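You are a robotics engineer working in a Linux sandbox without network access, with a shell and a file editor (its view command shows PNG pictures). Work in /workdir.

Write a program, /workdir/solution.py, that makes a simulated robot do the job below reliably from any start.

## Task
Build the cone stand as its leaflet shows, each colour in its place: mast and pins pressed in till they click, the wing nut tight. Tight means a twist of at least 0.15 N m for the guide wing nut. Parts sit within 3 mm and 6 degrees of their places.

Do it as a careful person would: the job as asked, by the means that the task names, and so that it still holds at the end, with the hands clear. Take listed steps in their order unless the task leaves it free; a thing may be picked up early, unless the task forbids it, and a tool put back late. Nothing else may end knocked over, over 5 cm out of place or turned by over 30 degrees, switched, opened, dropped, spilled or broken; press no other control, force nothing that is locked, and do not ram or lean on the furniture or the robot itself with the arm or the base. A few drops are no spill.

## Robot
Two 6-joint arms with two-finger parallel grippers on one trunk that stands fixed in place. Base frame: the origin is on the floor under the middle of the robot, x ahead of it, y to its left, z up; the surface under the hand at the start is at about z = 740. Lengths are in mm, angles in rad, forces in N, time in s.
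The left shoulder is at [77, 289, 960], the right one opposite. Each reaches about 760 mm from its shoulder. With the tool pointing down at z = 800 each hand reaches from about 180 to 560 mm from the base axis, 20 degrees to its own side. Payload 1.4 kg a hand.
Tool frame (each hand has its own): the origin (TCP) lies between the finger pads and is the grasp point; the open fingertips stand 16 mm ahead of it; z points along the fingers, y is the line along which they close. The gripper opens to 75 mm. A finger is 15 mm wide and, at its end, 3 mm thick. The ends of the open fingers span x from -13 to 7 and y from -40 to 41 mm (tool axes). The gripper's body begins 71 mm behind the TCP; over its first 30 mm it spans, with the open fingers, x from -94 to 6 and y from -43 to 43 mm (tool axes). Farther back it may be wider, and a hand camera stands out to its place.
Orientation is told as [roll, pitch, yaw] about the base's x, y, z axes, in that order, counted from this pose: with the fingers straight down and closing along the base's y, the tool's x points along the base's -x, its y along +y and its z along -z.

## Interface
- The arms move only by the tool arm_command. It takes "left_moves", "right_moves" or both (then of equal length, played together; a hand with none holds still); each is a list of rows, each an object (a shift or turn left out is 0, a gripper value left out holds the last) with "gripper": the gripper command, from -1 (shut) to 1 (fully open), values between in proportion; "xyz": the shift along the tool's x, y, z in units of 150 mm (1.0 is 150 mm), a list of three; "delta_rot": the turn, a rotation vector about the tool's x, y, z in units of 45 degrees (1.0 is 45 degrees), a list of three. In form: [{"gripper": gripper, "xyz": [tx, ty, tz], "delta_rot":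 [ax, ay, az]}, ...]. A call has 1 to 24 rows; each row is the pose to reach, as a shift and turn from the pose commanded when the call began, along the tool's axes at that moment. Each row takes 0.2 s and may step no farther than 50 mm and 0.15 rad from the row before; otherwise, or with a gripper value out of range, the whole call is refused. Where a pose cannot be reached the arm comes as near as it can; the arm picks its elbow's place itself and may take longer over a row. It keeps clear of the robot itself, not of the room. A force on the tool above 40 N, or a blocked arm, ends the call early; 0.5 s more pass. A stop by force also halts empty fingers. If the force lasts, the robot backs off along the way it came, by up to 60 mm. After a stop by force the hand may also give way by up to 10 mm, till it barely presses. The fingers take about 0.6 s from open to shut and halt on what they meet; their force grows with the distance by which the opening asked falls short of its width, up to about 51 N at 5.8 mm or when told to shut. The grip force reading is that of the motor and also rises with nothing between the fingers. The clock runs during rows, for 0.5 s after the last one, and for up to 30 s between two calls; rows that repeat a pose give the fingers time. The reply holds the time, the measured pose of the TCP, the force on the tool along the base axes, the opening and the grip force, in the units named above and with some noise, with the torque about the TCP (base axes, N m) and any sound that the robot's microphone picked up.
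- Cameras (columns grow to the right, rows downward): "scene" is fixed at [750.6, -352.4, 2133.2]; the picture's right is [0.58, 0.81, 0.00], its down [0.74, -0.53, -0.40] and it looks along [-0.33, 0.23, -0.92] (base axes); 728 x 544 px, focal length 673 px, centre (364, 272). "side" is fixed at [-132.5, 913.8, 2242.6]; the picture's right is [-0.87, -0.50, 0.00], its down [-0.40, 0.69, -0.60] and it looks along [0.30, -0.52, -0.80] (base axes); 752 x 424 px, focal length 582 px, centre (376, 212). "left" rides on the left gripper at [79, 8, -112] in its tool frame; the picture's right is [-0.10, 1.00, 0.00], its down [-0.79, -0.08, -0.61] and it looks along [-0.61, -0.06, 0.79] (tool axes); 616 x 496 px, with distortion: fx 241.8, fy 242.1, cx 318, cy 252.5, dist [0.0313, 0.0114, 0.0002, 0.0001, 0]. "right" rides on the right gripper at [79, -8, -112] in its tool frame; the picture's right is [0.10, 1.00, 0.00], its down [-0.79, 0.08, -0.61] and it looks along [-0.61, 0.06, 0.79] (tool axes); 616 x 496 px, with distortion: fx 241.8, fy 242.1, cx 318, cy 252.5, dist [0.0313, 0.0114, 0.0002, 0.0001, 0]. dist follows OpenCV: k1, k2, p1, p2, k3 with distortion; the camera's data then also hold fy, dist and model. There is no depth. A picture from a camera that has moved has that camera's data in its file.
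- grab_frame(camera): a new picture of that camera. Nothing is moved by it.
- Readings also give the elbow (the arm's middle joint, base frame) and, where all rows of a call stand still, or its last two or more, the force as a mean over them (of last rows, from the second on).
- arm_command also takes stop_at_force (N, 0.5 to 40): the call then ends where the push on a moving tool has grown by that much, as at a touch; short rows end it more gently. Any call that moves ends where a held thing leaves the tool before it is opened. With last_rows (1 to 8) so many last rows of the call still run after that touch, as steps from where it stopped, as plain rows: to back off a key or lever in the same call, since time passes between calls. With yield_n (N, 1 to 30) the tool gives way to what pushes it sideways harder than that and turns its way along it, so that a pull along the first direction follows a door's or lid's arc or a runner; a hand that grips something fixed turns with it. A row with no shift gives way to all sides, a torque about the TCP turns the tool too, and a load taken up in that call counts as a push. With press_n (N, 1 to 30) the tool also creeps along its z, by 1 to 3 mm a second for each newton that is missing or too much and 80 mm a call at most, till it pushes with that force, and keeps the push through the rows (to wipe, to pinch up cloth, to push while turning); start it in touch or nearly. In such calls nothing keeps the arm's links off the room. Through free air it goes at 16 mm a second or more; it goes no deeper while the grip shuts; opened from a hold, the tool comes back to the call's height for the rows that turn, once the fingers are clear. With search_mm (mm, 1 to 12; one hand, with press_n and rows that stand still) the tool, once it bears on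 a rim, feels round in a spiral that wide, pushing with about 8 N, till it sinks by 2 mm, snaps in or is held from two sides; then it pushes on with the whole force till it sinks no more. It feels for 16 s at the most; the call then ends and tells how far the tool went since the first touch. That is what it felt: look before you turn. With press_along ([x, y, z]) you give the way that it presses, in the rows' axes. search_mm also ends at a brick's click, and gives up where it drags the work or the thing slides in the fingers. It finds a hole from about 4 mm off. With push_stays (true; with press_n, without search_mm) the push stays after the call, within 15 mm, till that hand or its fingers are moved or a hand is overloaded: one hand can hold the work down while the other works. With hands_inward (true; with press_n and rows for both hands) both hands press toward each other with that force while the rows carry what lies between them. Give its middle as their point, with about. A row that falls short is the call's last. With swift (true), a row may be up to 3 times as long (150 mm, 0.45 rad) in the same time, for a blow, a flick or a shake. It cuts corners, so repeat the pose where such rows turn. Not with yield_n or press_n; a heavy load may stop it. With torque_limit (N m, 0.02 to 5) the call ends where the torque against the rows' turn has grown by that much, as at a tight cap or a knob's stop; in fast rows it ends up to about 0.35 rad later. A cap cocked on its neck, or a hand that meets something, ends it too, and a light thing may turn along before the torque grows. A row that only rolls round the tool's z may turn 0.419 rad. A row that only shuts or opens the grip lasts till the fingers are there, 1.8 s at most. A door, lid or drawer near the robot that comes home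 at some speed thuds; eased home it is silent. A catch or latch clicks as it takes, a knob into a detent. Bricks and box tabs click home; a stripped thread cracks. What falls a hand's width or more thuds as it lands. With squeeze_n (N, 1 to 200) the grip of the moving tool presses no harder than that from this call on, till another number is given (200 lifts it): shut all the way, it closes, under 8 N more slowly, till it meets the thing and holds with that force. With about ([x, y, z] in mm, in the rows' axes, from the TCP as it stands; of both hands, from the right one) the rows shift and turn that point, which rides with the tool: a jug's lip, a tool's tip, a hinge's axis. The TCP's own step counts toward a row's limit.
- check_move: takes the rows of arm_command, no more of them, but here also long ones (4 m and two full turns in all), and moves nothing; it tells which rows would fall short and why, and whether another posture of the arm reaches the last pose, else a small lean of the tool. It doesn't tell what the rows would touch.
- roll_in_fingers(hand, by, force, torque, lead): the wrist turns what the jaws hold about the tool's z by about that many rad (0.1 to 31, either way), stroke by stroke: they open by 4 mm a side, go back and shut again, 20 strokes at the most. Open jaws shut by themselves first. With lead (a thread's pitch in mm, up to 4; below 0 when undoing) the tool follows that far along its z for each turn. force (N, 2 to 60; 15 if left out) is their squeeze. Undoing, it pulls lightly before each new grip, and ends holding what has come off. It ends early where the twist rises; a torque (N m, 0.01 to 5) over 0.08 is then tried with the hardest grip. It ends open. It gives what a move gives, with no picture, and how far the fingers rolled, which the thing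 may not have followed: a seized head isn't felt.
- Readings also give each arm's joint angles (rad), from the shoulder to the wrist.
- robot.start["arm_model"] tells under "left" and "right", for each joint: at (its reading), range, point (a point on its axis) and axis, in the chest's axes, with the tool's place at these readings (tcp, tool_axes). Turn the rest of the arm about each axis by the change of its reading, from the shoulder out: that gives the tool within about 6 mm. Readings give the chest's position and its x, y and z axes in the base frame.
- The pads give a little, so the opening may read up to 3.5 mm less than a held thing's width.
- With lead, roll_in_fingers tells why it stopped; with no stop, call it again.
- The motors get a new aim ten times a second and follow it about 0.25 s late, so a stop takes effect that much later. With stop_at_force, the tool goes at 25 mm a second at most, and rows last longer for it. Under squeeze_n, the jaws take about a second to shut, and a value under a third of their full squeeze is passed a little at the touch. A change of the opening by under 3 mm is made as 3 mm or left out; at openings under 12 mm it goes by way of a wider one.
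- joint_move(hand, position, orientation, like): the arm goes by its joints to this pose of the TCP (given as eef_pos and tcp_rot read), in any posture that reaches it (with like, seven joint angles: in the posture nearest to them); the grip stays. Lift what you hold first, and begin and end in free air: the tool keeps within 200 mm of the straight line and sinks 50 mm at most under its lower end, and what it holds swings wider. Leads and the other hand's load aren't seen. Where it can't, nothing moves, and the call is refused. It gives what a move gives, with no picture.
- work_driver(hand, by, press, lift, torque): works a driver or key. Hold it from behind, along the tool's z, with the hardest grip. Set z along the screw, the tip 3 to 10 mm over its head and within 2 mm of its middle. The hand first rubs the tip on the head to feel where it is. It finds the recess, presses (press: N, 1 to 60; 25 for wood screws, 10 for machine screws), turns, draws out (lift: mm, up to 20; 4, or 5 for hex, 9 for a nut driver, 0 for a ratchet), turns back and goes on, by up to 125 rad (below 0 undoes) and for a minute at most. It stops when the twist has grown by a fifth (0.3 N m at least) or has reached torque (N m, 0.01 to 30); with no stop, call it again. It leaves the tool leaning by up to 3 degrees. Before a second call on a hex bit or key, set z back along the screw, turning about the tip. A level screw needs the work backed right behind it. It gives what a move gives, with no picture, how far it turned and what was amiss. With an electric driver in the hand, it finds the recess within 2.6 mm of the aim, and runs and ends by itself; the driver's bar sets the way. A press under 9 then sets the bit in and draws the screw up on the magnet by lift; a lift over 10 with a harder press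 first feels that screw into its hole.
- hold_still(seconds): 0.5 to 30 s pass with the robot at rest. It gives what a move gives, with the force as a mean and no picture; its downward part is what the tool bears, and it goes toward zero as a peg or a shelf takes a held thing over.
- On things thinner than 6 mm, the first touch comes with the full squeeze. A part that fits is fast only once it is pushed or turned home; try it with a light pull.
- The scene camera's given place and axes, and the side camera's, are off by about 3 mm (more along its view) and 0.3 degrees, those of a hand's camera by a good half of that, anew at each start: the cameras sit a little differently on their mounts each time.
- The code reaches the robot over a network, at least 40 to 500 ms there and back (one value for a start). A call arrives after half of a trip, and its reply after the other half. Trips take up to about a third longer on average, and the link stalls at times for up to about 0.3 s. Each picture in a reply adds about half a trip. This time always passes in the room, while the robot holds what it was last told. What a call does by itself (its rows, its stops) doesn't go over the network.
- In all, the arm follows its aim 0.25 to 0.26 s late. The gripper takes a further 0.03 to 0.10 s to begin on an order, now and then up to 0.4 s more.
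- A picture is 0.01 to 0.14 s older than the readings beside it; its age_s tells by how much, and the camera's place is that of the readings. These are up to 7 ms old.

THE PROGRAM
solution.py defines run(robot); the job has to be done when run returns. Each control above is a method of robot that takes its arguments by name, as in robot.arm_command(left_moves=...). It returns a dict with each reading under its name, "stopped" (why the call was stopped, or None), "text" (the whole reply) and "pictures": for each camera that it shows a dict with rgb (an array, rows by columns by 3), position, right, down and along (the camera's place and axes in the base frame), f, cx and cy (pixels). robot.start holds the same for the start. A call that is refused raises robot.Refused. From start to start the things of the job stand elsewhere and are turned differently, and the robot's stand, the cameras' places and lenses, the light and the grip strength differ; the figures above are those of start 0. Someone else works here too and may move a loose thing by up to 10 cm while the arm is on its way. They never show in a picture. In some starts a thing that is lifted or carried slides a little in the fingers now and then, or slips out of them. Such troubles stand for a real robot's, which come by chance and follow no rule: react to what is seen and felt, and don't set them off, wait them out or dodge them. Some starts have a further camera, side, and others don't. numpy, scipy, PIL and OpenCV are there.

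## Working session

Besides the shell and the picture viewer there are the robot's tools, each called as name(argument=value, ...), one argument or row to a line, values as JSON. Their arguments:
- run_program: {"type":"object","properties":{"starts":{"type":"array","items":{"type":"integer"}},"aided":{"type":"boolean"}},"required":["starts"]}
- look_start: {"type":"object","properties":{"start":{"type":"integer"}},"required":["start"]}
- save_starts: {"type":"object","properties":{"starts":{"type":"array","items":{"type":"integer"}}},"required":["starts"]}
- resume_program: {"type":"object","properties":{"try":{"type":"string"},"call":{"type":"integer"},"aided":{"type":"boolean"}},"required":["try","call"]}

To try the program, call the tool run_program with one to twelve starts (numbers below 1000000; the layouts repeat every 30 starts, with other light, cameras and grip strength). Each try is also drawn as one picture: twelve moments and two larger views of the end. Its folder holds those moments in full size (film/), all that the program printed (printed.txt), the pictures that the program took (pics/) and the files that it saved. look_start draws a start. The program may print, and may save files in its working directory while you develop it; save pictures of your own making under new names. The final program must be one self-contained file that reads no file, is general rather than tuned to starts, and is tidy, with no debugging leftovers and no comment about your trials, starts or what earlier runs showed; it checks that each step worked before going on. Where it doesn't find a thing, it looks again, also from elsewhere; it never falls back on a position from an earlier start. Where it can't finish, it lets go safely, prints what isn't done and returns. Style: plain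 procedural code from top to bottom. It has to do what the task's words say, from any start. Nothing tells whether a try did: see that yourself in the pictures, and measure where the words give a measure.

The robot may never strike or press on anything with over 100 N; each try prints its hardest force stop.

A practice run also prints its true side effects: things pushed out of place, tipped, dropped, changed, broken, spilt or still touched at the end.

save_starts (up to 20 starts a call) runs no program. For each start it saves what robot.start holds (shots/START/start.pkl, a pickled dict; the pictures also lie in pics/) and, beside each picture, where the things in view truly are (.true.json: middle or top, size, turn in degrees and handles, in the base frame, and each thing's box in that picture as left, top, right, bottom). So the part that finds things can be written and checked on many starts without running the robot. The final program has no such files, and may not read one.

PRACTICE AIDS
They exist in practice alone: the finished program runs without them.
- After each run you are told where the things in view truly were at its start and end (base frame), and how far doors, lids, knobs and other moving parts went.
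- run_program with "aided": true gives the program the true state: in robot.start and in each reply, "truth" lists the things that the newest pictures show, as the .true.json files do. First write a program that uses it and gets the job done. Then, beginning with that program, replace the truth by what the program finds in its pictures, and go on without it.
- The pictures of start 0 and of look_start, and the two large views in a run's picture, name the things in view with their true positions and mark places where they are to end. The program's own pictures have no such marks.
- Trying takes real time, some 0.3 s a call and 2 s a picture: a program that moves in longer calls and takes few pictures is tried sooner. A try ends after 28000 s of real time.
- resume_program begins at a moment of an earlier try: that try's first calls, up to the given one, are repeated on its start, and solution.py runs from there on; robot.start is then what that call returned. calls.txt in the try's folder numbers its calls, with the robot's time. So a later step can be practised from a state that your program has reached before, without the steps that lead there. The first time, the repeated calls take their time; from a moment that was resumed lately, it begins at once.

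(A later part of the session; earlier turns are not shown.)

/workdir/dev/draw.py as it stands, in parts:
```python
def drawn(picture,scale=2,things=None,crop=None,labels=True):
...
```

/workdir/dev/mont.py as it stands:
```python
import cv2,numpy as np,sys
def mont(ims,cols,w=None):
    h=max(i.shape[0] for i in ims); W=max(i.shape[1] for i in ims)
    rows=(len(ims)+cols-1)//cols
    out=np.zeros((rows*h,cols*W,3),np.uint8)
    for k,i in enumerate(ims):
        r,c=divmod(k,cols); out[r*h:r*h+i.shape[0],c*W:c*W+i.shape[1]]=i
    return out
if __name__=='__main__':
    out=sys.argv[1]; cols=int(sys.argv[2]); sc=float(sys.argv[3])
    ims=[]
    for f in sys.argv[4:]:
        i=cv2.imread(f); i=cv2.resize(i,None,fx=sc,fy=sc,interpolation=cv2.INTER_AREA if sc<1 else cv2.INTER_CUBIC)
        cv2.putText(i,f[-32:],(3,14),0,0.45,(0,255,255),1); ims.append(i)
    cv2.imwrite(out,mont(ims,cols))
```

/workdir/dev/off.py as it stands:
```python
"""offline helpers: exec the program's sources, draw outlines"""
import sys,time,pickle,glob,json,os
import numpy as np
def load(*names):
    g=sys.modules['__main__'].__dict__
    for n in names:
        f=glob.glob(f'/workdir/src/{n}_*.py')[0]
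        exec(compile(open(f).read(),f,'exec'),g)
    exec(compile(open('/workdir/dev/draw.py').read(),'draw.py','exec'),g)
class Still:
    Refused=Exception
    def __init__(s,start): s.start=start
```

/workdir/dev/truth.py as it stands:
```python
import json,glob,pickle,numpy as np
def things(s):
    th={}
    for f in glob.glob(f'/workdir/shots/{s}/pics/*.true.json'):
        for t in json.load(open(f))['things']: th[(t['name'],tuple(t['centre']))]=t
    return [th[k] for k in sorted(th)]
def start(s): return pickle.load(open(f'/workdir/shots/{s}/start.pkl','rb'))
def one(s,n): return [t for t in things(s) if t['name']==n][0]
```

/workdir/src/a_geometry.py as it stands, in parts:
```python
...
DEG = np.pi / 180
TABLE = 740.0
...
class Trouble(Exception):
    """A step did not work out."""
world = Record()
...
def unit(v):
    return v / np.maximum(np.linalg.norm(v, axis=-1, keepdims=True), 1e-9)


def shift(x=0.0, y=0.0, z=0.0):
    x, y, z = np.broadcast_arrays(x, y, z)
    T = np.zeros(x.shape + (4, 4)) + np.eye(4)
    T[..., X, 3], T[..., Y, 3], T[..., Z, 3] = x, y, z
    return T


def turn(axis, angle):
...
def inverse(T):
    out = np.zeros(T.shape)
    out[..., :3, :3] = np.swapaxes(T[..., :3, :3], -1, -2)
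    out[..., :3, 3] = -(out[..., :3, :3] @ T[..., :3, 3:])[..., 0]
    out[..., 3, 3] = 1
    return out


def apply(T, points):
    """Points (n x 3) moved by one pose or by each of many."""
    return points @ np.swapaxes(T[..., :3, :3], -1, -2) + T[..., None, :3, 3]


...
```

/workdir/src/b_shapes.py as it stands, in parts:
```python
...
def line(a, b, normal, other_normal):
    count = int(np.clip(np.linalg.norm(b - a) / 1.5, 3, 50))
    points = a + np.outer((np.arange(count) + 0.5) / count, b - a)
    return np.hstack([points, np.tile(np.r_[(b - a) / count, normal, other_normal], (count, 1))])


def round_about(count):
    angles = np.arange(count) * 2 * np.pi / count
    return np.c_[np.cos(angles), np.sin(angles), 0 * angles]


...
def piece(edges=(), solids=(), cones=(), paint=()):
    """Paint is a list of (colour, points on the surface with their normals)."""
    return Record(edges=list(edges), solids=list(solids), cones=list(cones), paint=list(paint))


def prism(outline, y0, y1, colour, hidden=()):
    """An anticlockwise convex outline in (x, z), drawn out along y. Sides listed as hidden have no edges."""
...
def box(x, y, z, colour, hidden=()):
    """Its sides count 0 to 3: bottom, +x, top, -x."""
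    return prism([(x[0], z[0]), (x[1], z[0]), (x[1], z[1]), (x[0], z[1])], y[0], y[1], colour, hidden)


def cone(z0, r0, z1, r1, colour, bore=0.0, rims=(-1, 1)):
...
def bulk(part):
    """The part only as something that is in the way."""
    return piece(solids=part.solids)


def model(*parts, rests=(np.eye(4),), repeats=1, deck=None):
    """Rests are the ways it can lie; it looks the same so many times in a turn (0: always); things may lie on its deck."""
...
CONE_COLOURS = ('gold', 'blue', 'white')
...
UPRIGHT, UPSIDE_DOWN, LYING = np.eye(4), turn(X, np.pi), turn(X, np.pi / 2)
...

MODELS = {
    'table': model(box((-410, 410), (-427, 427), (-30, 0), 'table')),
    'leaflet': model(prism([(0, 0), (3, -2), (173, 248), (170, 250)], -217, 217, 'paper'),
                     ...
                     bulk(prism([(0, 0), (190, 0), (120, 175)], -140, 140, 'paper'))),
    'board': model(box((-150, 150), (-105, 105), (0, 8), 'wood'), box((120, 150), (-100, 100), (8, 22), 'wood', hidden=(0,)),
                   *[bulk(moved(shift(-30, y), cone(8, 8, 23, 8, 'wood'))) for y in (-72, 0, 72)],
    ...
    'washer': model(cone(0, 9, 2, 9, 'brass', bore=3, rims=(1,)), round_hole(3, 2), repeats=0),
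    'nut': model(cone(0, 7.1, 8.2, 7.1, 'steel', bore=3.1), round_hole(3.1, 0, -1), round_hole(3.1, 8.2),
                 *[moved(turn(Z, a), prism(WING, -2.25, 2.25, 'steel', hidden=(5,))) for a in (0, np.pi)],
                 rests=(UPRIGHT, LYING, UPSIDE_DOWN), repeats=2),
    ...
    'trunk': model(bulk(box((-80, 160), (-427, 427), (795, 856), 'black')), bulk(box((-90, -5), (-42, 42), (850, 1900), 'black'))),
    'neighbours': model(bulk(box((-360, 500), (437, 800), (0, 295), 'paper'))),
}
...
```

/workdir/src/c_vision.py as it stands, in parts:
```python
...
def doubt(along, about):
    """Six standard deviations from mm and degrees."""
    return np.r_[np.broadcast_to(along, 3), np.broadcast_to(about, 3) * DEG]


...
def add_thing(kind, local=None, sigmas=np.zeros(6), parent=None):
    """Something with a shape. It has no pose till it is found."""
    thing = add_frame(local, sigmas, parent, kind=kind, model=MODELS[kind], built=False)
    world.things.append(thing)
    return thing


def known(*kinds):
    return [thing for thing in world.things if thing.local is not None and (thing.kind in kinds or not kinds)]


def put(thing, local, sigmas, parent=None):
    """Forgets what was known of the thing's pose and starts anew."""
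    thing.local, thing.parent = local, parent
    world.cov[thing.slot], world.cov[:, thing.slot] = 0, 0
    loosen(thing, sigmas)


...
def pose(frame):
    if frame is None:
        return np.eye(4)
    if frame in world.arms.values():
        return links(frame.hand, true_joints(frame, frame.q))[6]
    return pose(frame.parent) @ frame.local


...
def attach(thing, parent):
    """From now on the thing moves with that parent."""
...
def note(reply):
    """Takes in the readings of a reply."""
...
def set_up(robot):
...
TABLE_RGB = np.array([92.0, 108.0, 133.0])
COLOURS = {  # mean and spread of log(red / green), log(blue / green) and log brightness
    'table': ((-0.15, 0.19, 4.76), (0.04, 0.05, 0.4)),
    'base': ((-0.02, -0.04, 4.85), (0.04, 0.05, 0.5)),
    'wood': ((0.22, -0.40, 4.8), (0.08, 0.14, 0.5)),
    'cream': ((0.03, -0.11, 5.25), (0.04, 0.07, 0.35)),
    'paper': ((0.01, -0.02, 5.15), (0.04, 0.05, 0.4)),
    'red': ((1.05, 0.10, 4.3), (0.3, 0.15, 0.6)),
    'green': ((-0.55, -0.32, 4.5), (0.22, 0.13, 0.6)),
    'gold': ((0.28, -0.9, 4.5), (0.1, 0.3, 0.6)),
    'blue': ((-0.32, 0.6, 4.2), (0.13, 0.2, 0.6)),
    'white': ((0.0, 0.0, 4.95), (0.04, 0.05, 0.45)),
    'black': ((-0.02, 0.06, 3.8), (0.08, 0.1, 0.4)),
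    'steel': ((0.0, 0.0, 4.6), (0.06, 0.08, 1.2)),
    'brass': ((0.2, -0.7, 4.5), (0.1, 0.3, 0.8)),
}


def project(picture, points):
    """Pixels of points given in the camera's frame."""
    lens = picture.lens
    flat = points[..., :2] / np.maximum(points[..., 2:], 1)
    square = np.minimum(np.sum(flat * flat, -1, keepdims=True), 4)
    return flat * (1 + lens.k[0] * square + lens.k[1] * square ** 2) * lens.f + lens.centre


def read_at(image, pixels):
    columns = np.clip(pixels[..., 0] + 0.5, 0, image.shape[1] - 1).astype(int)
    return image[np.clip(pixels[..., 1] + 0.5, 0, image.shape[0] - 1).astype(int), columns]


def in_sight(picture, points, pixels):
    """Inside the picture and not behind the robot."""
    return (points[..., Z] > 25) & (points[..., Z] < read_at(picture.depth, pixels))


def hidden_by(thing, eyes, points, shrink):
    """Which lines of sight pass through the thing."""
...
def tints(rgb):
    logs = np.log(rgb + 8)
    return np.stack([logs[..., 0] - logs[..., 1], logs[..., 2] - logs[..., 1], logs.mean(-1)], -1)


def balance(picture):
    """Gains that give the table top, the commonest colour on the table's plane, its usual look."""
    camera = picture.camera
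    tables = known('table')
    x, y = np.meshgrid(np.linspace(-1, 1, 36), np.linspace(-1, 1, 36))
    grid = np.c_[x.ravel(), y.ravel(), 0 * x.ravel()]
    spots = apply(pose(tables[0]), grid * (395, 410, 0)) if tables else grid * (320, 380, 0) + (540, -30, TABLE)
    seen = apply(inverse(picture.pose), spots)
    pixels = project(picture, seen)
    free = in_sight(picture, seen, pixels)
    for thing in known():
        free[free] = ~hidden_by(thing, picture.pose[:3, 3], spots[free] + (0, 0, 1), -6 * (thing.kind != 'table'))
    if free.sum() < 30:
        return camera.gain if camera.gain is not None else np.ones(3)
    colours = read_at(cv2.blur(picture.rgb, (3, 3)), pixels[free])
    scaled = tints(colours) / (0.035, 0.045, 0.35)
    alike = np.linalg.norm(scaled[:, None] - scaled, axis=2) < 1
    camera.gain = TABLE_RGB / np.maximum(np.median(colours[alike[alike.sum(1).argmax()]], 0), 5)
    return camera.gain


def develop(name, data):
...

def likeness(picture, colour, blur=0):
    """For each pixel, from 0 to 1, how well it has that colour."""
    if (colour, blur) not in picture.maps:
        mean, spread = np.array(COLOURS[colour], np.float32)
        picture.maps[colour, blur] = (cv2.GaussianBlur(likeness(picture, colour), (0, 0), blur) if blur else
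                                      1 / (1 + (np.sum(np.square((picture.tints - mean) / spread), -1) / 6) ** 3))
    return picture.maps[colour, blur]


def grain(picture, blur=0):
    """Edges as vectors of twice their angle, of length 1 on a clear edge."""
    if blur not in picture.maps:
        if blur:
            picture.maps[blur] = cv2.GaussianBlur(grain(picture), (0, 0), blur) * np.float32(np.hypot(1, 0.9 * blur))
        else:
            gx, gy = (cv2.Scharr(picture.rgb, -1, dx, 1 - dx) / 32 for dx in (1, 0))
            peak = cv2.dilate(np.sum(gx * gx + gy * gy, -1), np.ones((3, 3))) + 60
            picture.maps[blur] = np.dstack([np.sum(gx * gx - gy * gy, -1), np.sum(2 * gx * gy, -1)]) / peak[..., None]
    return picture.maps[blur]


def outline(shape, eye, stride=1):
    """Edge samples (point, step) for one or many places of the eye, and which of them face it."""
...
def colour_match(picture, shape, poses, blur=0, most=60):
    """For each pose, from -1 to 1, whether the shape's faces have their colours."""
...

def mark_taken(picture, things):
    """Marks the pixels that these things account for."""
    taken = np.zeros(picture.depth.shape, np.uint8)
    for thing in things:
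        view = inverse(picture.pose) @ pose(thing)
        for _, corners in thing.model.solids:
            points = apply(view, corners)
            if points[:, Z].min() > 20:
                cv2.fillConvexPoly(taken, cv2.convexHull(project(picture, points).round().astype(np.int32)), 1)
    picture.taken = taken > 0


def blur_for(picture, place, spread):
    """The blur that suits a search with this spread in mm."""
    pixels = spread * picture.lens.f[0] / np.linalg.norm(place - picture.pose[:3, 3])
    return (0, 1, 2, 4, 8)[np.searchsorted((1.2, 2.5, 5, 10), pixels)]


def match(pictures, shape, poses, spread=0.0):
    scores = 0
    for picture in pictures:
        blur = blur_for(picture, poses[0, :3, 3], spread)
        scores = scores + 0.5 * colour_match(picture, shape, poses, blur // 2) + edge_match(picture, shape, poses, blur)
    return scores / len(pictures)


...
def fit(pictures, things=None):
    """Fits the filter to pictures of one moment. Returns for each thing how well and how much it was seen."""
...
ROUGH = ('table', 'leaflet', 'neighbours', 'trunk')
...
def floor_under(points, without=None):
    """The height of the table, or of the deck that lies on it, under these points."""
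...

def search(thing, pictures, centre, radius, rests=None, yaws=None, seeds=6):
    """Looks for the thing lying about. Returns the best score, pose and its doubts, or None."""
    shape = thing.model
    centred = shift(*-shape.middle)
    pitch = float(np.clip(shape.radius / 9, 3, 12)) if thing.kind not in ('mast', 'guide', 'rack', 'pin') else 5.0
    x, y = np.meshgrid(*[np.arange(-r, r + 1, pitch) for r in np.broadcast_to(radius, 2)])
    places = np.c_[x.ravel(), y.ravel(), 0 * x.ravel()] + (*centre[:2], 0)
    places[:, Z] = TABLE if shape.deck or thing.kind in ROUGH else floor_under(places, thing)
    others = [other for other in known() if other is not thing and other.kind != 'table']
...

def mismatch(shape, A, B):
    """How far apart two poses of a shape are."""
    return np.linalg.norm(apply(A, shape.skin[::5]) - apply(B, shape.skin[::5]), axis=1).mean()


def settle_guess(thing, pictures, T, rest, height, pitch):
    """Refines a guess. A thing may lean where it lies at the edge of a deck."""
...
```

```bash
cd /workdir; python3 - <<'EOF'
p='/workdir/src/b_shapes.py'; s=open(p).read()
old=s[s.index("    'table': model("):s.index("    'board': model(")]
new='''    'table': table(),
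    'leaflet': model(prism([(0, 0), (3, -2), (161, 256), (158, 258)], -205, 205, 'paper'),
                     bulk(prism([(0, 0), (190, 0), (150, 240)], -205, 205, 'paper'))),
'''
s=s.replace(old,new)
s=s.replace('''MODELS = {''','''def table():
    """Counted from its near left corner, since its width varies."""
    corner, up = np.zeros(3), (0, 0, 1)
    spots = [(u, -9, 0, *up) for u in np.arange(20, 800, 40)] + [(9, -u, 0, *up) for u in np.arange(20, 800, 40)]
    return model(piece([line(corner, np.array(end), up, up) for end in ((830.0, 0, 0), (0, -830.0, 0))], paint=[('table', np.array(spots))]),
                 bulk(box((0, 830), (-1300, 0), (-30, 0), 'table')))


MODELS = {''')
s=s.replace("bulk(box((-360, 500), (437, 800), (0, 295), 'paper'))","bulk(box((20, 900), (12, 400), (0, 295), 'paper'))")
open(p,'w').write(s)

p='/workdir/src/c_vision.py'; s=open(p).read()
s=s.replace("spots = apply(pose(tables[0]), grid * (395, 410, 0)) if tables","spots = apply(pose(tables[0]), grid * (400, 410, 0) + (415, -425, 0)) if tables")
old=s[s.index('def search(thing'):s.index('def mismatch(')]
new='''def on_table(points):
    local = apply(inverse(pose(known('table')[0])), points)
    return (abs(local[..., X] - 415) < 407) & (abs(local[..., Y] + 450) < 442)


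def search(thing, pictures, centre, radius, rests=None, yaws=None, seeds=6):
    """Looks for the thing lying about. Returns guesses (score, pose, doubts), the best one first."""
    shape = thing.model
    centred = shift(*-shape.middle)
    pitch = float(np.clip(shape.radius / 9, 3, 12)) if thing.kind not in ('mast', 'guide', 'rack', 'pin') else 5.0
    x, y = np.meshgrid(*[np.arange(-r, r + 1, pitch) for r in np.broadcast_to(radius, 2)])
    places = np.c_[x.ravel(), y.ravel(), 0 * x.ravel()] + (*centre[:2], 0)
    fixture = shape.deck or thing.kind in ROUGH
    places = places if fixture else places[on_table(places)]
    places[:, Z] = TABLE if fixture else floor_under(places, thing)
    others = [other for other in known() if other is not thing and other.kind not in ('table', 'neighbours')]
    for picture in pictures:
        mark_taken(picture, [other for other in others if shape.deck or not other.model.deck])
    found = []
    for rest in (shape.rests if rests is None else rests) if len(places) else ():
        period = 2 * np.pi / (1 if abs(rest[Z, Z]) < 0.999 else shape.repeats or 1e9)
        turns = np.arange(0, period, np.clip(1.3 * pitch / shape.radius, 3 * DEG, 20 * DEG)) if yaws is None else yaws
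        lying = shift(z=-apply(rest @ centred, shape.skin)[:, Z].min() - 30 * (thing.kind == 'table')) @ rest @ centred
        height = (lying @ np.r_[shape.middle, 1])[Z]
        fits = 0
        for picture in pictures:
            points = apply(inverse(picture.pose), places + (0, 0, height))
            pixels = project(picture, points)
            size = int(np.clip(0.3 * shape.radius * picture.lens.f[0] / np.abs(points[:, Z]).mean(), 2, 12))
            hints = cv2.dilate(likeness(picture, next(iter(shape.paint)), 1) * ~picture.taken, np.ones((size, size)))
            fits = fits + read_at(hints, pixels) * in_sight(picture, points, pixels)
        likely = places if fixture else places[fits > 0.4 * fits.max()]
        likely = likely[world.random.permutation(len(likely))[:6000]]
        for yaw in turns if len(likely) else ():
            poses = shift(*likely.T) @ turn(Z, yaw) @ lying
            scores = sum(colour_match(picture, shape, poses, blur_for(picture, likely[0], pitch / 2), 24) for picture in pictures)
            poses = poses[np.argsort(-scores)[:30 + 1500 // len(turns)]]
            scores = match(pictures, shape, poses, pitch / 2)
            found += [(scores[i], poses[i], rest, height) for i in np.argsort(-scores)[:3 + 40 // len(turns)]]
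    chosen = []
    for _, T, rest, height in sorted(found, key=lambda entry: -entry[0]):
        if len(chosen) < seeds and all(mismatch(shape, T, other) > 0.35 * min(shape.radius, 60) for other, _, _ in chosen):
            chosen.append((T, rest, height))
    return sorted((settle_guess(thing, pictures, *guess, pitch) for guess in chosen), key=lambda entry: -entry[0])


'''
s=s.replace(old,new)
open(p,'w').write(s)
EOF
cat > src/e_survey.py <<'EOF'


# ---------------------------------------------------------------- finding everything

ENOUGH = 0.45
FAN = np.arange(-12, 13, 3) * DEG


def find(thing, pictures, centre, radius, **options):
    """Searches for the thing and, if it is seen well enough, takes its pose into the filter."""
    guesses = search(thing, pictures, np.array(centre, float), radius, **options)
    thing.score = guesses[0][0] if guesses else -1
    if not guesses or guesses[0][0] < (0.1 if thing.kind in ROUGH else ENOUGH):
        return False
    put(thing, *guesses[0][1:])
    fit(pictures, [thing])
    return True


def first_look(pictures):
    """Finds what a picture from above shows."""
    base = world.base = add_thing('base')
    if not find(base, pictures, (500, 0), (170, 230), yaws=FAN):
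        raise Trouble('the base is not to be seen')
    middle = pose(base)[:3, 3]
    table = add_thing('table')
    find(table, pictures, middle + (165, -215, 0), 48, yaws=[0.0])
    add_thing('neighbours', np.eye(4), parent=table)
    find(add_thing('leaflet'), pictures, middle + (250, 0, 0), (70, 90), yaws=FAN)
    board = add_thing('board')
    if find(board, pictures, middle + (-60, -290, 0), 100, yaws=FAN):
        for kind, x, spread, z in (('pin', 135, 68, 22), ('pad', -30, 72, 17), ('washer', -110, 0, 17)):
            for y in {-spread, 0, spread}:
                thing = add_thing(kind)
                put(thing, shift(x, y, z), doubt((1.2, 1.2, 0.5), 0.7), board)
                attach(thing, None)
    find(add_thing('rack'), pictures, middle + (-160, 0, 0), 90, yaws=FAN)
    find(add_thing('mast'), pictures, middle + (-200, 0, 0), 120)
    find(add_thing('guide'), pictures, middle + (-130, 0, 0), 120)
    for kind in CONE_COLOURS + ('dish',) * 3 + ('holder',) * 3 + ('collar', 'nut'):
        find(add_thing(kind), pictures, middle + (60, 0, 0), (330, 480), rests=None if kind == 'nut' else [UPRIGHT])
EOF
cat > dev/s4.py <<'EOF'
from off import *
load('a','b','c','d','e')
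import truth
NAMES={'base':'stand base','dish':'cone dish','pad':'felt pad','holder':'cone holder','gold':'topstitch cone','blue':'topstitch cone','white':'topstitch cone','collar':'mast collar','guide':'thread guide','washer':'brass washer'}
def scene_of(s):
    fs=glob.glob(f'../runs/01[12]_start{s}/log.pkl')
    if fs:
        st,log=pickle.load(open(fs[0],'rb')); set_up(Still(st)); note(log[0][2]); return develop('scene',log[0][1])
    st=truth.start(s); set_up(Still(st)); return develop('scene',st['pictures']['scene'])
def errs(s):
    th=truth.things(s); out={}
    for t in known(*NAMES):
        m=apply(pose(t),t.model.middle[None])[0]
        d=[m-np.array(x['centre']) for x in th if x['name']==NAMES[t.kind]]
        if d: out[t]=min(d,key=np.linalg.norm)
    return out
if __name__=='__main__':
  tint={}
  for s in map(int,sys.argv[1:]):
    pic=scene_of(s); t0=time.time(); first_look([pic]); E=errs(s); m=np.median(list(E.values()),0)
    bad=[t for t in E if np.linalg.norm((E[t]-m)[:2])>7]
    print(s,'%.0fs'%(time.time()-t0),' '.join('%s%s%.2f'%(t.kind[:3],'!' if t in bad else '?' if t.local is None else ':',t.score) for t in world.things if hasattr(t,'score')))
    cv2.imwrite(f'/tmp/o{s}.png',drawn(pic,2))
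    for t in known():
        if t in bad or t.kind in('trunk','neighbours'): continue
        for c,sp in t.model.paint.items():
            v=inverse(pic.pose)@pose(t); P=apply(v,sp[:,:3]); px=project(pic,P); W=apply(pose(t),sp[:,:3]+sp[:,3:]*.6)
            ok=(np.sum(-unit(P)*(sp[:,3:]@v[:3,:3].T),1)>.35)&in_sight(pic,P,px)&~np.any([hidden_by(o,pic.pose[:3,3],W,0) for o in known()],0)
            tint.setdefault(t.kind+'/'+c,[]).append(read_at(pic.tints,px[ok]))
  for k,v in tint.items():
    v=np.vstack(v)
    if len(v): q=np.percentile(v,[8,50,92],axis=0); print(k,len(v),np.round(q[1],2),np.round(q[0],2),np.round(q[2],2))
EOF
cd dev; (OMP_NUM_THREADS=1 python3 s4.py $(seq 0 14) > /tmp/a.txt 2>&1 &  OMP_NUM_THREADS=1 python3 s4.py $(seq 15 29) > /tmp/b.txt 2>&1; wait); cat /tmp/a.txt; head -15 /tmp/b.txt
```

```text
0 11s bas:0.69 tab:0.97 lea:0.72 boa:0.68 rac?0.09 mas?0.24 gui?0.18 gol:0.67 blu:0.80 whi!0.61 dis:0.88 dis:0.87 dis?0.40 hol:1.12 hol:1.03 hol:0.96 col:0.97 nut:0.79
1 13s bas!0.65 tab:0.50 lea:0.41 boa?0.10 rac?-0.12 mas?0.11 gui?0.20 gol?0.09 blu:0.75 whi!0.58 dis:1.00 dis?0.20 dis?0.20 hol:1.07 hol?0.03 hol?0.04 col!0.60 nut:0.73
2 12s bas:1.12 tab:0.98 lea:0.77 boa:0.74 rac:0.50 mas:0.92 gui:1.14 gol:0.82 blu:0.81 whi:0.85 dis:1.16 dis:1.08 dis!0.45 hol:1.10 hol:1.05 hol:1.03 col:0.94 nut:0.79
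3 11s bas:1.10 tab:0.82 lea:0.79 boa:0.89 rac?0.41 mas:0.88 gui:0.97 gol:0.88 blu:0.84 whi:0.91 dis:1.12 dis:0.46 dis?0.39 hol:1.13 hol:1.07 hol:0.89 col:0.88 nut:0.82
4 13s bas:1.02 tab:0.79 lea:0.89 boa:0.72 rac:0.56 mas:1.02 gui:1.01 gol?0.22 blu:0.82 whi!0.61 dis:1.19 dis:1.15 dis?0.36 hol:1.09 hol:1.05 hol:1.01 col:0.80 nut:0.70
5 13s bas:1.18 tab:1.11 lea:0.82 boa:0.93 rac:0.59 mas:0.96 gui:1.10 gol:0.87 blu:0.81 whi!0.67 dis:0.77 dis?0.41 dis?0.38 hol:1.06 hol:0.98 hol:0.91 col:0.99 nut:0.83
6 12s bas:1.02 tab:1.13 lea:0.85 boa:0.88 rac:0.64 mas:1.13 gui:1.13 gol:0.71 blu:0.83 whi!0.49 dis:0.54 dis?0.44 dis?0.44 hol:1.16 hol:1.11 hol:0.99 col:1.03 nut:0.74
7 14s bas:1.05 tab:0.79 lea:0.68 boa:0.61 rac:0.64 mas:1.06 gui:1.04 gol:1.01 blu:0.96 whi:0.90 dis:1.15 dis?0.43 dis!0.45 hol:0.90 hol:0.85 hol?0.01 col:0.64 nut:0.74
8 12s bas:1.29 tab:1.06 lea:0.95 boa:0.86 rac:0.70 mas:1.05 gui:1.20 gol:0.94 blu:0.90 whi:0.80 dis:1.21 dis:1.17 dis:1.09 hol:1.12 hol:1.06 hol:1.00 col:1.02 nut:0.81
9 12s bas:1.18 tab:1.02 lea:0.81 boa:0.69 rac:0.60 mas:1.09 gui:1.09 gol:0.96 blu:0.88 whi!0.64 dis?0.42 dis?0.44 dis?0.43 hol:1.14 hol:1.10 hol:0.75 col:0.85 nut:0.84
10 11s bas:0.92 tab:1.07 lea:0.69 boa:0.79 rac?0.33 mas?0.38 gui?0.26 gol:0.82 blu:0.79 whi:0.99 dis:1.22 dis:1.19 dis:1.14 hol:1.00 hol:1.01 hol:0.85 col:0.93 nut:0.70
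11 12s bas:0.95 tab:0.53 lea:0.89 boa:0.78 rac:0.45 mas:0.93 gui:1.01 gol:0.82 blu:0.80 whi!0.67 dis:1.17 dis:0.61 dis?0.37 hol:1.19 hol:1.19 hol:1.16 col:0.67 nut:0.77
12 12s bas:0.94 tab:1.11 lea:0.88 boa:0.83 rac:0.50 mas:1.07 gui:1.02 gol:0.80 blu:0.78 whi:0.78 dis:1.15 dis:1.15 dis:1.13 hol:1.10 hol:1.06 hol:1.01 col:0.99 nut:0.72
13 12s bas:0.97 tab:0.97 lea:0.81 boa:0.75 rac:0.56 mas:1.06 gui:1.10 gol:0.60 blu?0.07 whi!0.65 dis!0.46 dis!0.46 dis!0.48 hol:1.07 hol:1.01 hol:0.91 col:0.97 nut:0.79
14 12s bas:1.14 tab:0.98 lea:0.75 boa:0.97 rac?0.18 mas?0.45 gui?0.40 gol:0.80 blu:0.75 whi:0.75 dis:1.08 dis:1.03 dis?0.36 hol:1.10 hol:0.91 hol:0.64 col:0.73 nut:0.73
base/base 857 [-0.07 -0.02  4.83] [-0.08 -0.04  4.51] [-0.06 -0.    5.  ]
table/table 445 [-0.15  0.2   4.71] [-0.17  0.17  4.42] [-0.13  0.21  4.9 ]
leaflet/paper 1036 [-0.02  0.02  5.12] [-0.05 -0.03  4.58] [-0.01  0.05  5.35]
board/wood 944 [ 0.17 -0.28  4.72] [ 0.13 -0.34  4.36] [ 0.2  -0.21  4.89]
pin/steel 1219 [ 0.02 -0.04  4.55] [-0.08 -0.28  4.3 ] [0.15 0.11 5.06]
pad/red 953 [1.02 0.09 4.35] [0.9  0.02 4.2 ] [1.11 0.12 4.44]
washer/brass 163 [ 0.22 -0.63  4.16] [ 0.17 -0.84  3.89] [ 0.25 -0.32  4.48]
gold/gold 242 [ 0.24 -0.63  4.55] [ 0.   -0.96  4.14] [ 0.29 -0.03  5.01]
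gold/cream 19 [ 0.06 -0.15  4.89] [ 0.   -0.25  4.57] [ 0.11 -0.09  5.22]
blue/blue 294 [-0.23  0.49  4.17] [-0.36  0.12  3.78] [-0.07  0.61  4.74]
blue/cream 23 [-0.02 -0.04  4.93] [-0.04 -0.08  4.81] [0.   0.04 5.15]
dish/cream 1148 [-0.01 -0.06  5.25] [-0.03 -0.08  5.04] [-0.   -0.03  5.38]
holder/green 1440 [-0.64 -0.33  4.55] [-0.73 -0.39  4.16] [-0.43 -0.2   4.73]
collar/black 64 [-0.02  0.06  3.99] [-0.05 -0.15  3.57] [0.12 0.1  4.34]
nut/steel 193 [-0.02 -0.05  5.15] [-0.05 -0.08  4.59] [0.   0.02 5.38]
rack/wood 271 [ 0.14 -0.23  4.74] [ 0.11 -0.27  4.47] [ 0.17 -0.17  4.94]
mast/cream 198 [-0.01 -0.08  5.19] [-0.03 -0.1   5.06] [ 0.   -0.04  5.29]
mast/steel 79 [-0.05  0.07  4.87] [-0.15 -0.1   4.38] [-0.    0.2   5.25]
guide/cream 306 [-0.01 -0.09  5.2 ] [-0.02 -0.14  4.82] [ 0.04 -0.07  5.32]
white/white 150 [-0.04  0.02  5.08] [-0.05  0.    4.51] [-0.02  0.04  5.31]
white/cream 12 [-0.02 -0.05  4.98] [-0.02 -0.09  4.59] [-0.01 -0.02  5.24]
15 14s bas:0.86 tab:0.88 lea:0.74 boa:0.79 rac:0.58 mas:1.02 gui:1.11 gol:0.87 blu:0.85 whi!0.64 dis?0.37 dis?0.38 dis?0.37 hol:1.19 hol:1.11 hol:0.87 col:0.76 nut:0.79
16 11s bas:1.05 tab:1.22 lea:0.87 boa:0.85 rac:0.62 mas:0.85 gui:0.68 gol?0.16 blu:0.78 whi!0.62 dis?0.40 dis?0.40 dis?0.40 hol:1.16 hol:1.04 hol:0.99 col:0.96 nut:0.89
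17 12s bas:1.03 tab:0.91 lea:0.73 boa:0.90 rac:0.60 mas:1.06 gui:1.23 gol:0.77 blu:0.91 whi!0.58 dis:0.98 dis:0.90 dis?0.40 hol:1.12 hol:1.10 hol:1.09 col:0.99 nut:0.79
18 9s bas!0.61 tab:0.52 lea:0.28 boa?0.11 rac?0.01 mas?0.12 gui?-0.02 gol:0.75 blu:0.70 whi!0.58 dis?0.36 dis?0.36 dis?0.35 hol:1.06 hol:1.02 hol:0.77 col!0.84 nut:0.74
19 12s bas:1.24 tab:1.15 lea:0.89 boa:0.96 rac:0.75 mas:1.00 gui:1.16 gol:0.88 blu:0.87 whi:0.99 dis:1.23 dis:1.21 dis:1.18 hol:1.11 hol:1.08 hol:1.04 col:1.05 nut:0.83
20 13s bas:1.17 tab:0.97 lea:0.66 boa:0.83 rac:0.66 mas:0.99 gui:1.12 gol:0.92 blu:0.83 whi:0.82 dis:1.10 dis:1.10 dis!0.46 hol:1.04 hol:1.03 hol:0.92 col:0.99 nut:0.75
21 13s bas:0.85 tab:0.93 lea:1.04 boa:0.81 rac?0.41 mas:1.10 gui:1.05 gol?0.18 blu:0.67 whi!0.55 dis:1.04 dis:0.96 dis?0.25 hol:1.12 hol:1.10 hol:1.07 col:1.05 nut:0.75
22 13s bas:0.87 tab:1.00 lea:0.93 boa:0.79 rac?0.42 mas:1.12 gui:1.01 gol:0.70 blu:0.77 whi!0.58 dis:1.06 dis:1.07 dis?0.26 hol:1.11 hol:1.03 hol:1.00 col:0.97 nut:0.79
23 13s bas:0.89 tab:1.13 lea:0.74 boa:0.82 rac:0.59 mas:1.12 gui:1.02 gol:0.83 blu:0.83 whi:0.79 dis:1.17 dis?0.41 dis?0.40 hol:1.14 hol:1.10 hol:1.07 col:0.78 nut:0.70
24 13s bas:1.07 tab:1.32 lea:0.66 boa:0.79 rac:0.66 mas:1.02 gui:0.82 gol:0.85 blu:0.86 whi:0.76 dis:1.19 dis:1.16 dis:1.16 hol:1.11 hol:1.06 hol:1.06 col:0.93 nut:0.70
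25 11s bas!0.64 tab:0.20 lea:0.12 boa?0.09 rac?0.04 mas?0.33 gui?0.32 gol?0.23 blu:0.96 whi:0.88 dis:1.08 dis:0.98 dis?0.33 hol:1.15 hol:1.15 hol?0.39 col!0.54 nut:0.75
26 12s bas:0.93 tab:0.91 lea:0.93 boa:0.73 rac?0.44 mas:0.81 gui:0.66 gol:0.84 blu:0.84 whi!0.56 dis:1.08 dis:1.06 dis!0.47 hol:1.11 hol:1.04 hol:1.03 col:0.98 nut:0.74
27 11s bas:1.19 tab:1.02 lea:0.82 boa:0.90 rac:0.63 mas:1.17 gui:1.21 gol?0.24 blu:0.81 whi!0.60 dis?0.36 dis?0.36 dis?0.39 hol:1.16 hol:1.05 hol:0.90 col:1.10 nut:0.77
28 12s bas:0.95 tab:1.01 lea:0.83 boa:0.84 rac:0.53 mas:1.02 gui:1.09 gol?0.11 blu?0.33 whi!0.67 dis:0.94 dis?0.40 dis?0.44 hol:1.09 hol:1.07 hol:1.03 col:0.80 nut:0.84
29 12s bas:1.12 tab:1.26 lea:0.86 boa:0.85 rac?0.34 mas:1.11 gui:1.05 gol:0.76 blu:0.73 whi:0.93 dis:1.18 dis:1.14 dis:1.05 hol:1.07 hol:1.05 hol:1.01 col:0.94 nut:0.72
```

```bash
cd /workdir; python3 - <<'EOF'
p='/workdir/src/c_vision.py'; s=open(p).read()
old=s[s.index("COLOURS = {"):s.index("def project(")]
new='''COLOURS = {  # mean and spread of log(red / green), log(blue / green) and log brightness
    'table': ((-0.15, 0.2, 4.68), (0.03, 0.04, 0.35)),
    'base': ((-0.065, -0.02, 4.8), (0.03, 0.04, 0.45)),
    'wood': ((0.16, -0.28, 4.7), (0.045, 0.08, 0.4)),
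    'cream': ((-0.01, -0.08, 5.2), (0.03, 0.045, 0.35)),
    'paper': ((-0.02, 0.02, 5.1), (0.03, 0.04, 0.4)),
    'red': ((1.0, 0.09, 4.33), (0.25, 0.12, 0.5)),
    'green': ((-0.6, -0.32, 4.5), (0.17, 0.1, 0.5)),
    'gold': ((0.25, -0.72, 4.45), (0.08, 0.2, 0.5)),
    'blue': ((-0.27, 0.53, 4.15), (0.1, 0.11, 0.5)),
    'white': ((-0.04, 0.03, 4.9), (0.03, 0.035, 0.45)),
    'black': ((-0.04, 0.08, 3.8), (0.06, 0.09, 0.3)),
    'steel': ((-0.03, 0.02, 4.6), (0.05, 0.06, 1.2)),
    'brass': ((0.22, -0.7, 4.3), (0.08, 0.18, 0.7)),
}


'''
s=s.replace(old,new)
open(p,'w').write(s)
p='/workdir/src/e_survey.py'; s=open(p).read()
s=s.replace("CONE_COLOURS + ('dish',) * 3 + ('holder',) * 3 + ('collar', 'nut')","('holder',) * 3 + ('dish',) * 3 + CONE_COLOURS + ('collar', 'nut')")
open(p,'w').write(s)
EOF
cat > dev/s6.py <<'EOF'
from s4 import *
load('a','b','c','d','e')
from mont import mont
EOF
cd dev; python3 - <<'EOF'
s=open('s4.py').read()
s=s.replace("    cv2.imwrite(f'/tmp/o{s}.png',drawn(pic,2))\n","""    cv2.imwrite(f'/tmp/o{s}.png',drawn(pic,2))
    for t in known('nut'):
        c=project(pic,apply(inverse(pic.pose)@pose(t),t.model.middle[None]))[0]
        im=cv2.getRectSubPix(np.clip(pic.rgb[...,::-1],0,255).astype(np.uint8),(40,40),(float(c[0]),float(c[1]))); im=cv2.resize(im,None,fx=4,fy=4,interpolation=cv2.INTER_CUBIC)
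        cv2.putText(im,'%d %.2f'%(s,t.score),(2,14),0,.5,(0,255,255),1); cv2.imwrite('/tmp/nut%02d.png'%s,im)
""").replace("  for k,v in tint.items():","  for k,v in tint.items() if os.environ.get('TINT') else ():")
open('s4.py','w').write(s)
EOF
cat > all30.sh <<'EOF'
(OMP_NUM_THREADS=1 python3 $1 $(seq 0 14) > /tmp/a.txt 2>&1 &  OMP_NUM_THREADS=1 python3 $1 $(seq 15 29) > /tmp/b.txt 2>&1; wait); cat /tmp/a.txt /tmp/b.txt > /tmp/ab.txt
EOF
sh all30.sh s4.py; grep -E "^(8|11|12|19|24|29|1|18|25) " /tmp/ab.txt; python3 -c "
import cv2,glob
from mont import mont
cv2.imwrite('/tmp/m.png',mont([cv2.imread(f) for f in sorted(glob.glob('/tmp/nut??.png'))],10))"
```

```text
1 11s bas:0.72 tab:0.74 lea:0.84 boa:0.51 rac:0.55 mas:1.08 gui:1.08 hol:1.03 hol?0.03 hol?0.05 dis:1.08 dis:1.04 dis:0.90 gol?0.09 blu:0.76 whi?0.37 col:0.96 nut:0.73
8 11s bas:1.31 tab:1.04 lea:0.94 boa:0.85 rac:0.74 mas:1.08 gui:1.16 hol:1.10 hol:1.04 hol:0.98 dis:1.23 dis:1.19 dis:1.11 gol:0.95 blu:0.87 whi:0.81 col:0.99 nut:0.85
11 13s bas:1.02 tab:0.53 lea:0.93 boa:0.80 rac:0.53 mas:1.00 gui:1.03 hol:1.17 hol:1.14 hol:1.13 dis:1.19 dis:1.14 dis:0.63 gol:0.82 blu:0.80 whi!0.46 col?0.39 nut:0.72
12 11s bas:1.00 tab:1.10 lea:0.89 boa:0.72 rac:0.59 mas:1.13 gui:1.03 hol:1.05 hol:0.99 hol:0.77 dis:1.19 dis:1.18 dis:1.18 gol:0.79 blu:0.76 whi:0.83 col:0.94 nut:0.69
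18 11s bas:0.75 tab:0.66 lea:0.73 boa:0.67 rac?0.38 mas:0.93 gui:1.00 hol:1.01 hol:1.00 hol:0.77 dis:0.81 dis?0.43 dis?0.43 gol:0.72 blu:0.69 whi:0.84 col:0.76 nut:0.78
19 12s bas:1.25 tab:1.15 lea:0.88 boa:0.97 rac:0.76 mas:1.03 gui:1.12 hol:1.06 hol:1.06 hol:1.04 dis:1.24 dis:1.22 dis:1.17 gol:0.86 blu:0.86 whi:0.98 col:0.99 nut:0.82
24 12s bas:1.11 tab:1.32 lea:0.69 boa:0.76 rac:0.69 mas:1.05 gui:0.84 hol:1.05 hol:1.05 hol:1.04 dis:1.21 dis:1.17 dis:1.16 gol:0.80 blu:0.84 whi:0.78 col:0.83 nut:0.70
```

View /tmp/m.png

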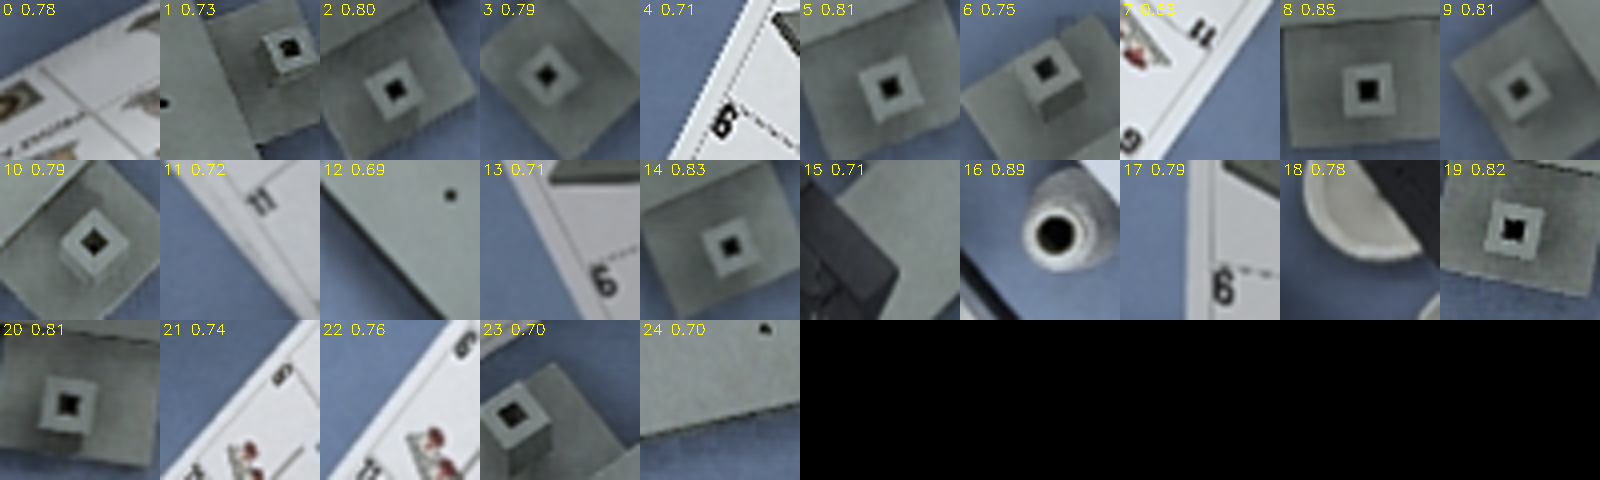

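```bash
cd /workdir; python3 - <<'EOF'
p='/workdir/src/c_vision.py'; s=open(p).read()
old=s[s.index("def likeness("):s.index("def grain(")]
new='''def oddness(picture):
    """Bare metal has no colour of its own: it is what stands out from the floor round it."""
    size = int(np.clip(30 * picture.lens.f[0] / (picture.pose[Z, 3] - TABLE), 5, 40)) * 2 + 1
    floor = tints(cv2.medianBlur(np.clip(picture.rgb, 0, 255).astype(np.uint8), size).astype(np.float32))
    contrast = np.sum(np.square((picture.tints - floor) / np.float32((0.07, 0.09, 0.25))), -1)
    coloured = np.maximum(likeness(picture, 'red'), likeness(picture, 'green'))
    return contrast ** 2 / (1 + contrast ** 2) * (1 - coloured) * (1 - 0.4 * likeness(picture, 'table'))


def likeness(picture, colour, blur=0):
    """For each pixel, from 0 to 1, how well it has that colour."""
    if (colour, blur) not in picture.maps:
        if blur:
            alike = cv2.GaussianBlur(likeness(picture, colour), (0, 0), blur)
        elif colour == 'steel':
            alike = oddness(picture)
        else:
            mean, spread = np.array(COLOURS[colour], np.float32)
            alike = 1 / (1 + (np.sum(np.square((picture.tints - mean) / spread), -1) / 6) ** 3)
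        picture.maps[colour, blur] = alike
    return picture.maps[colour, blur]


'''
s=s.replace(old,new)
s=s.replace("    'steel': ((-0.03, 0.02, 4.6), (0.05, 0.06, 1.2)),\n","")
old=s[s.index("def mark_taken("):s.index("def blur_for(")]
new='''def mark_taken(picture, things):
    """Marks the pixels that these things account for. A deck stays free but for its edges."""
    taken = np.zeros(picture.depth.shape, np.uint8)
    for thing in things:
        view = inverse(picture.pose) @ pose(thing)
        if thing.model.deck:
            samples, facing = outline(thing.model, inverse(view)[:3, 3])
            ends = apply(view, samples[facing, None, :3] + samples[facing, None, 3:] * np.array([[-0.5], [0.5]]))
            cv2.polylines(taken, project(picture, ends[ends[:, 0, Z] > 20]).round().astype(np.int32), False, 1, 2)
        for _, corners in thing.model.solids[bool(thing.model.deck):]:
            points = apply(view, corners + 8 * (thing.kind in ROUGH) * np.sign(corners - corners.mean(0)))
            if points[:, Z].min() > 20:
                hull = cv2.convexHull(project(picture, points).round().astype(np.int32))
                cv2.fillConvexPoly(taken, hull, 1)
                cv2.polylines(taken, [hull], True, 1, 2)
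    picture.taken = taken > 0


'''
s=s.replace(old,new)
s=s.replace("""    others = [other for other in known() if other is not thing and other.kind not in ('table', 'neighbours')]
    for picture in pictures:
        mark_taken(picture, [other for other in others if shape.deck or not other.model.deck])
""","""    for picture in pictures:
        mark_taken(picture, [other for other in known() if other is not thing and other.kind not in ('table', 'neighbours')
                             and not (other.kind == 'rack' and thing.kind in ('mast', 'guide'))])
""")
open(p,'w').write(s)
p='/workdir/dev/s4.py'; s=open(p).read()
s=s.replace("first_look([pic]); E","\n    try: first_look([pic])\n    except Trouble as e: print(s,e); continue\n    E").replace("t0=time.time(); \n","t0=time.time()\n")
open(p,'w').write(s)
p='/workdir/src/e_survey.py'; s=open(p).read()
s=s.replace("(0.1 if thing.kind in ROUGH else ENOUGH)","(0.1 if thing.kind in ROUGH+('nut',) else ENOUGH)")
open(p,'w').write(s)
EOF
cd dev; rm /tmp/nut??.png; sh all30.sh s4.py; grep -E "^(8|11|12|19|24|29|1|18|25) " /tmp/ab.txt; python3 -c "
import cv2,glob
from mont import mont
cv2.imwrite('/tmp/m.png',mont([cv2.imread(f) for f in sorted(glob.glob('/tmp/nut??.png'))],10))"
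```

```text
1 12s bas:0.72 tab:0.74 lea:0.84 boa:0.51 rac:0.55 mas:1.08 gui:1.09 hol:1.04 hol?-0.06 hol?-0.04 dis:1.08 dis:1.05 dis:0.91 gol?0.10 blu:0.75 whi?0.41 col:0.96 nut:0.74
8 13s bas:1.31 tab:1.04 lea:0.94 boa:0.85 rac:0.74 mas:1.08 gui:1.17 hol:1.11 hol:0.98 hol:0.98 dis:1.23 dis:1.18 dis:1.10 gol:0.95 blu:0.87 whi:0.81 col:1.00 nut:0.73
11 10s bas:1.02 tab:0.54 lea:0.93 boa:0.75 rac:0.53 mas:0.98 gui:1.03 hol:1.16 hol:1.17 hol:1.13 dis:1.19 dis:1.14 dis:0.61 gol:0.80 blu:0.77 whi?0.37 col:0.57 nut:0.64
12 11s bas:1.00 tab:1.10 lea:0.89 boa:0.72 rac:0.59 mas:1.09 gui:0.98 hol:1.04 hol:0.99 hol:0.78 dis:1.21 dis:1.18 dis:1.18 gol:0.77 blu:0.76 whi:0.84 col:0.94 nut:0.70
18 13s bas:0.75 tab:0.58 lea:0.73 boa:0.66 rac?0.38 mas:0.83 gui:0.55 hol:1.01 hol:0.96 hol:0.69 dis:0.80 dis?0.43 dis?0.42 gol:0.74 blu:0.66 whi:0.83 col:0.77 nut:0.76
19 11s bas:1.25 tab:1.15 lea:0.88 boa:0.97 rac:0.76 mas:1.03 gui:1.10 hol:1.09 hol:1.06 hol:1.04 dis:1.25 dis:1.22 dis:1.17 gol:0.86 blu:0.85 whi:0.97 col:1.00 nut:0.67
24 12s bas:1.11 tab:1.32 lea:0.69 boa:0.76 rac:0.69 mas:1.05 gui:0.81 hol:1.08 hol:1.04 hol:1.03 dis:1.21 dis:1.17 dis:1.17 gol:0.81 blu:0.83 whi:0.77 col:0.81 nut:0.60
```

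View /tmp/m.png

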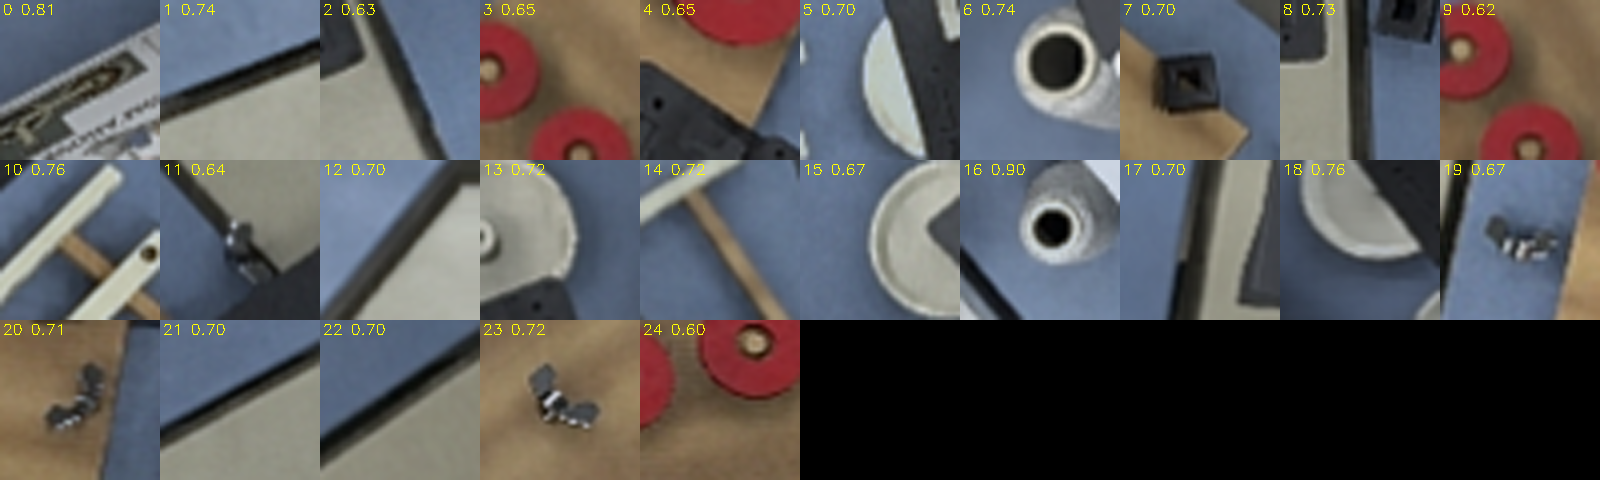

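```bash
cd /workdir; tail -5 /tmp/b.txt; python3 - <<'EOF'
p='/workdir/src/c_vision.py'; s=open(p).read()
old=s[s.index("def oddness("):s.index("def likeness(")]
new='''def oddness(picture, small):
    """Bare metal has no colour of its own: it is what stands out from the floor round it. Small leaves out all that is long."""
    half = int(np.clip(30 * picture.lens.f[0] / (picture.pose[Z, 3] - TABLE), 5, 45))
    floor = tints(cv2.medianBlur(np.clip(picture.rgb, 0, 255).astype(np.uint8), 2 * half + 1).astype(np.float32))
    contrast = np.sum(np.square((picture.tints - floor) / np.float32((0.07, 0.09, 0.25))), -1)
    coloured = np.max([likeness(picture, 'red'), likeness(picture, 'green'), 0.6 * likeness(picture, 'wood'),
                       0.4 * likeness(picture, 'table')], 0)
    odd = contrast ** 2 / (1 + contrast ** 2) * (1 - coloured)
    if not small:
        return odd
    wide, long = cv2.dilate(odd, np.ones((3, 3))), 0
    for x, y, _ in round_about(32)[:16] * 1.2 * half:
        stroke = cv2.line(np.zeros((4 * half + 1, 4 * half + 1), np.uint8), (round(2 * half - x), round(2 * half - y)),
                          (round(2 * half + x), round(2 * half + y)), 1)
        long = np.maximum(long, cv2.morphologyEx(wide, cv2.MORPH_OPEN, stroke))
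    return np.maximum(odd - long, 0)


'''
s=s.replace(old,new)
s=s.replace("""        elif colour == 'steel':
            alike = oddness(picture)""","""        elif colour in ('steel', 'chrome'):
            alike = oddness(picture, colour == 'chrome')""")
open(p,'w').write(s)
p='/workdir/src/b_shapes.py'; s=open(p).read()
s=s.replace("cone(0, 7.1, 8.2, 7.1, 'steel'","cone(0, 7.1, 8.2, 7.1, 'chrome'").replace("2.25, 'steel'","2.25, 'chrome'")
open(p,'w').write(s)
EOF
```

```text
                                           ~~~~~~~~^^^^^^^^
  File "/workdir/src/c_vision.py", line 589, in on_table
    local = apply(inverse(pose(known('table')[0])), points)
                               ~~~~~~~~~~~~~~^^^
IndexError: list index out of range
```

```bash
cd /workdir; sed -i "s/(0.1 if thing.kind in ROUGH+('nut',) else ENOUGH)/(-1 if thing.kind in ROUGH+('nut',) else ENOUGH)/" src/e_survey.py; cd dev; rm /tmp/nut??.png; sh all30.sh s4.py; grep -E "^(25|29) " /tmp/ab.txt; python3 -c "
import cv2,glob
from mont import mont
cv2.imwrite('/tmp/m.png',mont([cv2.imread(f) for f in sorted(glob.glob('/tmp/nut??.png'))],10))"
```

```text
25 6s bas!0.55 tab:0.09 lea:-0.04 boa?0.10 rac?0.03 mas?0.41 gui?0.34 hol!1.12 hol?-0.24 hol?-0.24 dis!1.12 dis?0.44 dis!0.45 gol?0.15 blu!0.95 whi!0.58 col?0.45 nut:0.53
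29 6s bas:1.15 tab:1.24 lea:0.89 boa:0.86 rac?0.42 mas:1.17 gui:1.07 hol:1.04 hol:0.96 hol:0.94 dis:1.21 dis:1.17 dis:1.11 gol:0.70 blu:0.67 whi:0.97 col:0.94 nut:0.27
```

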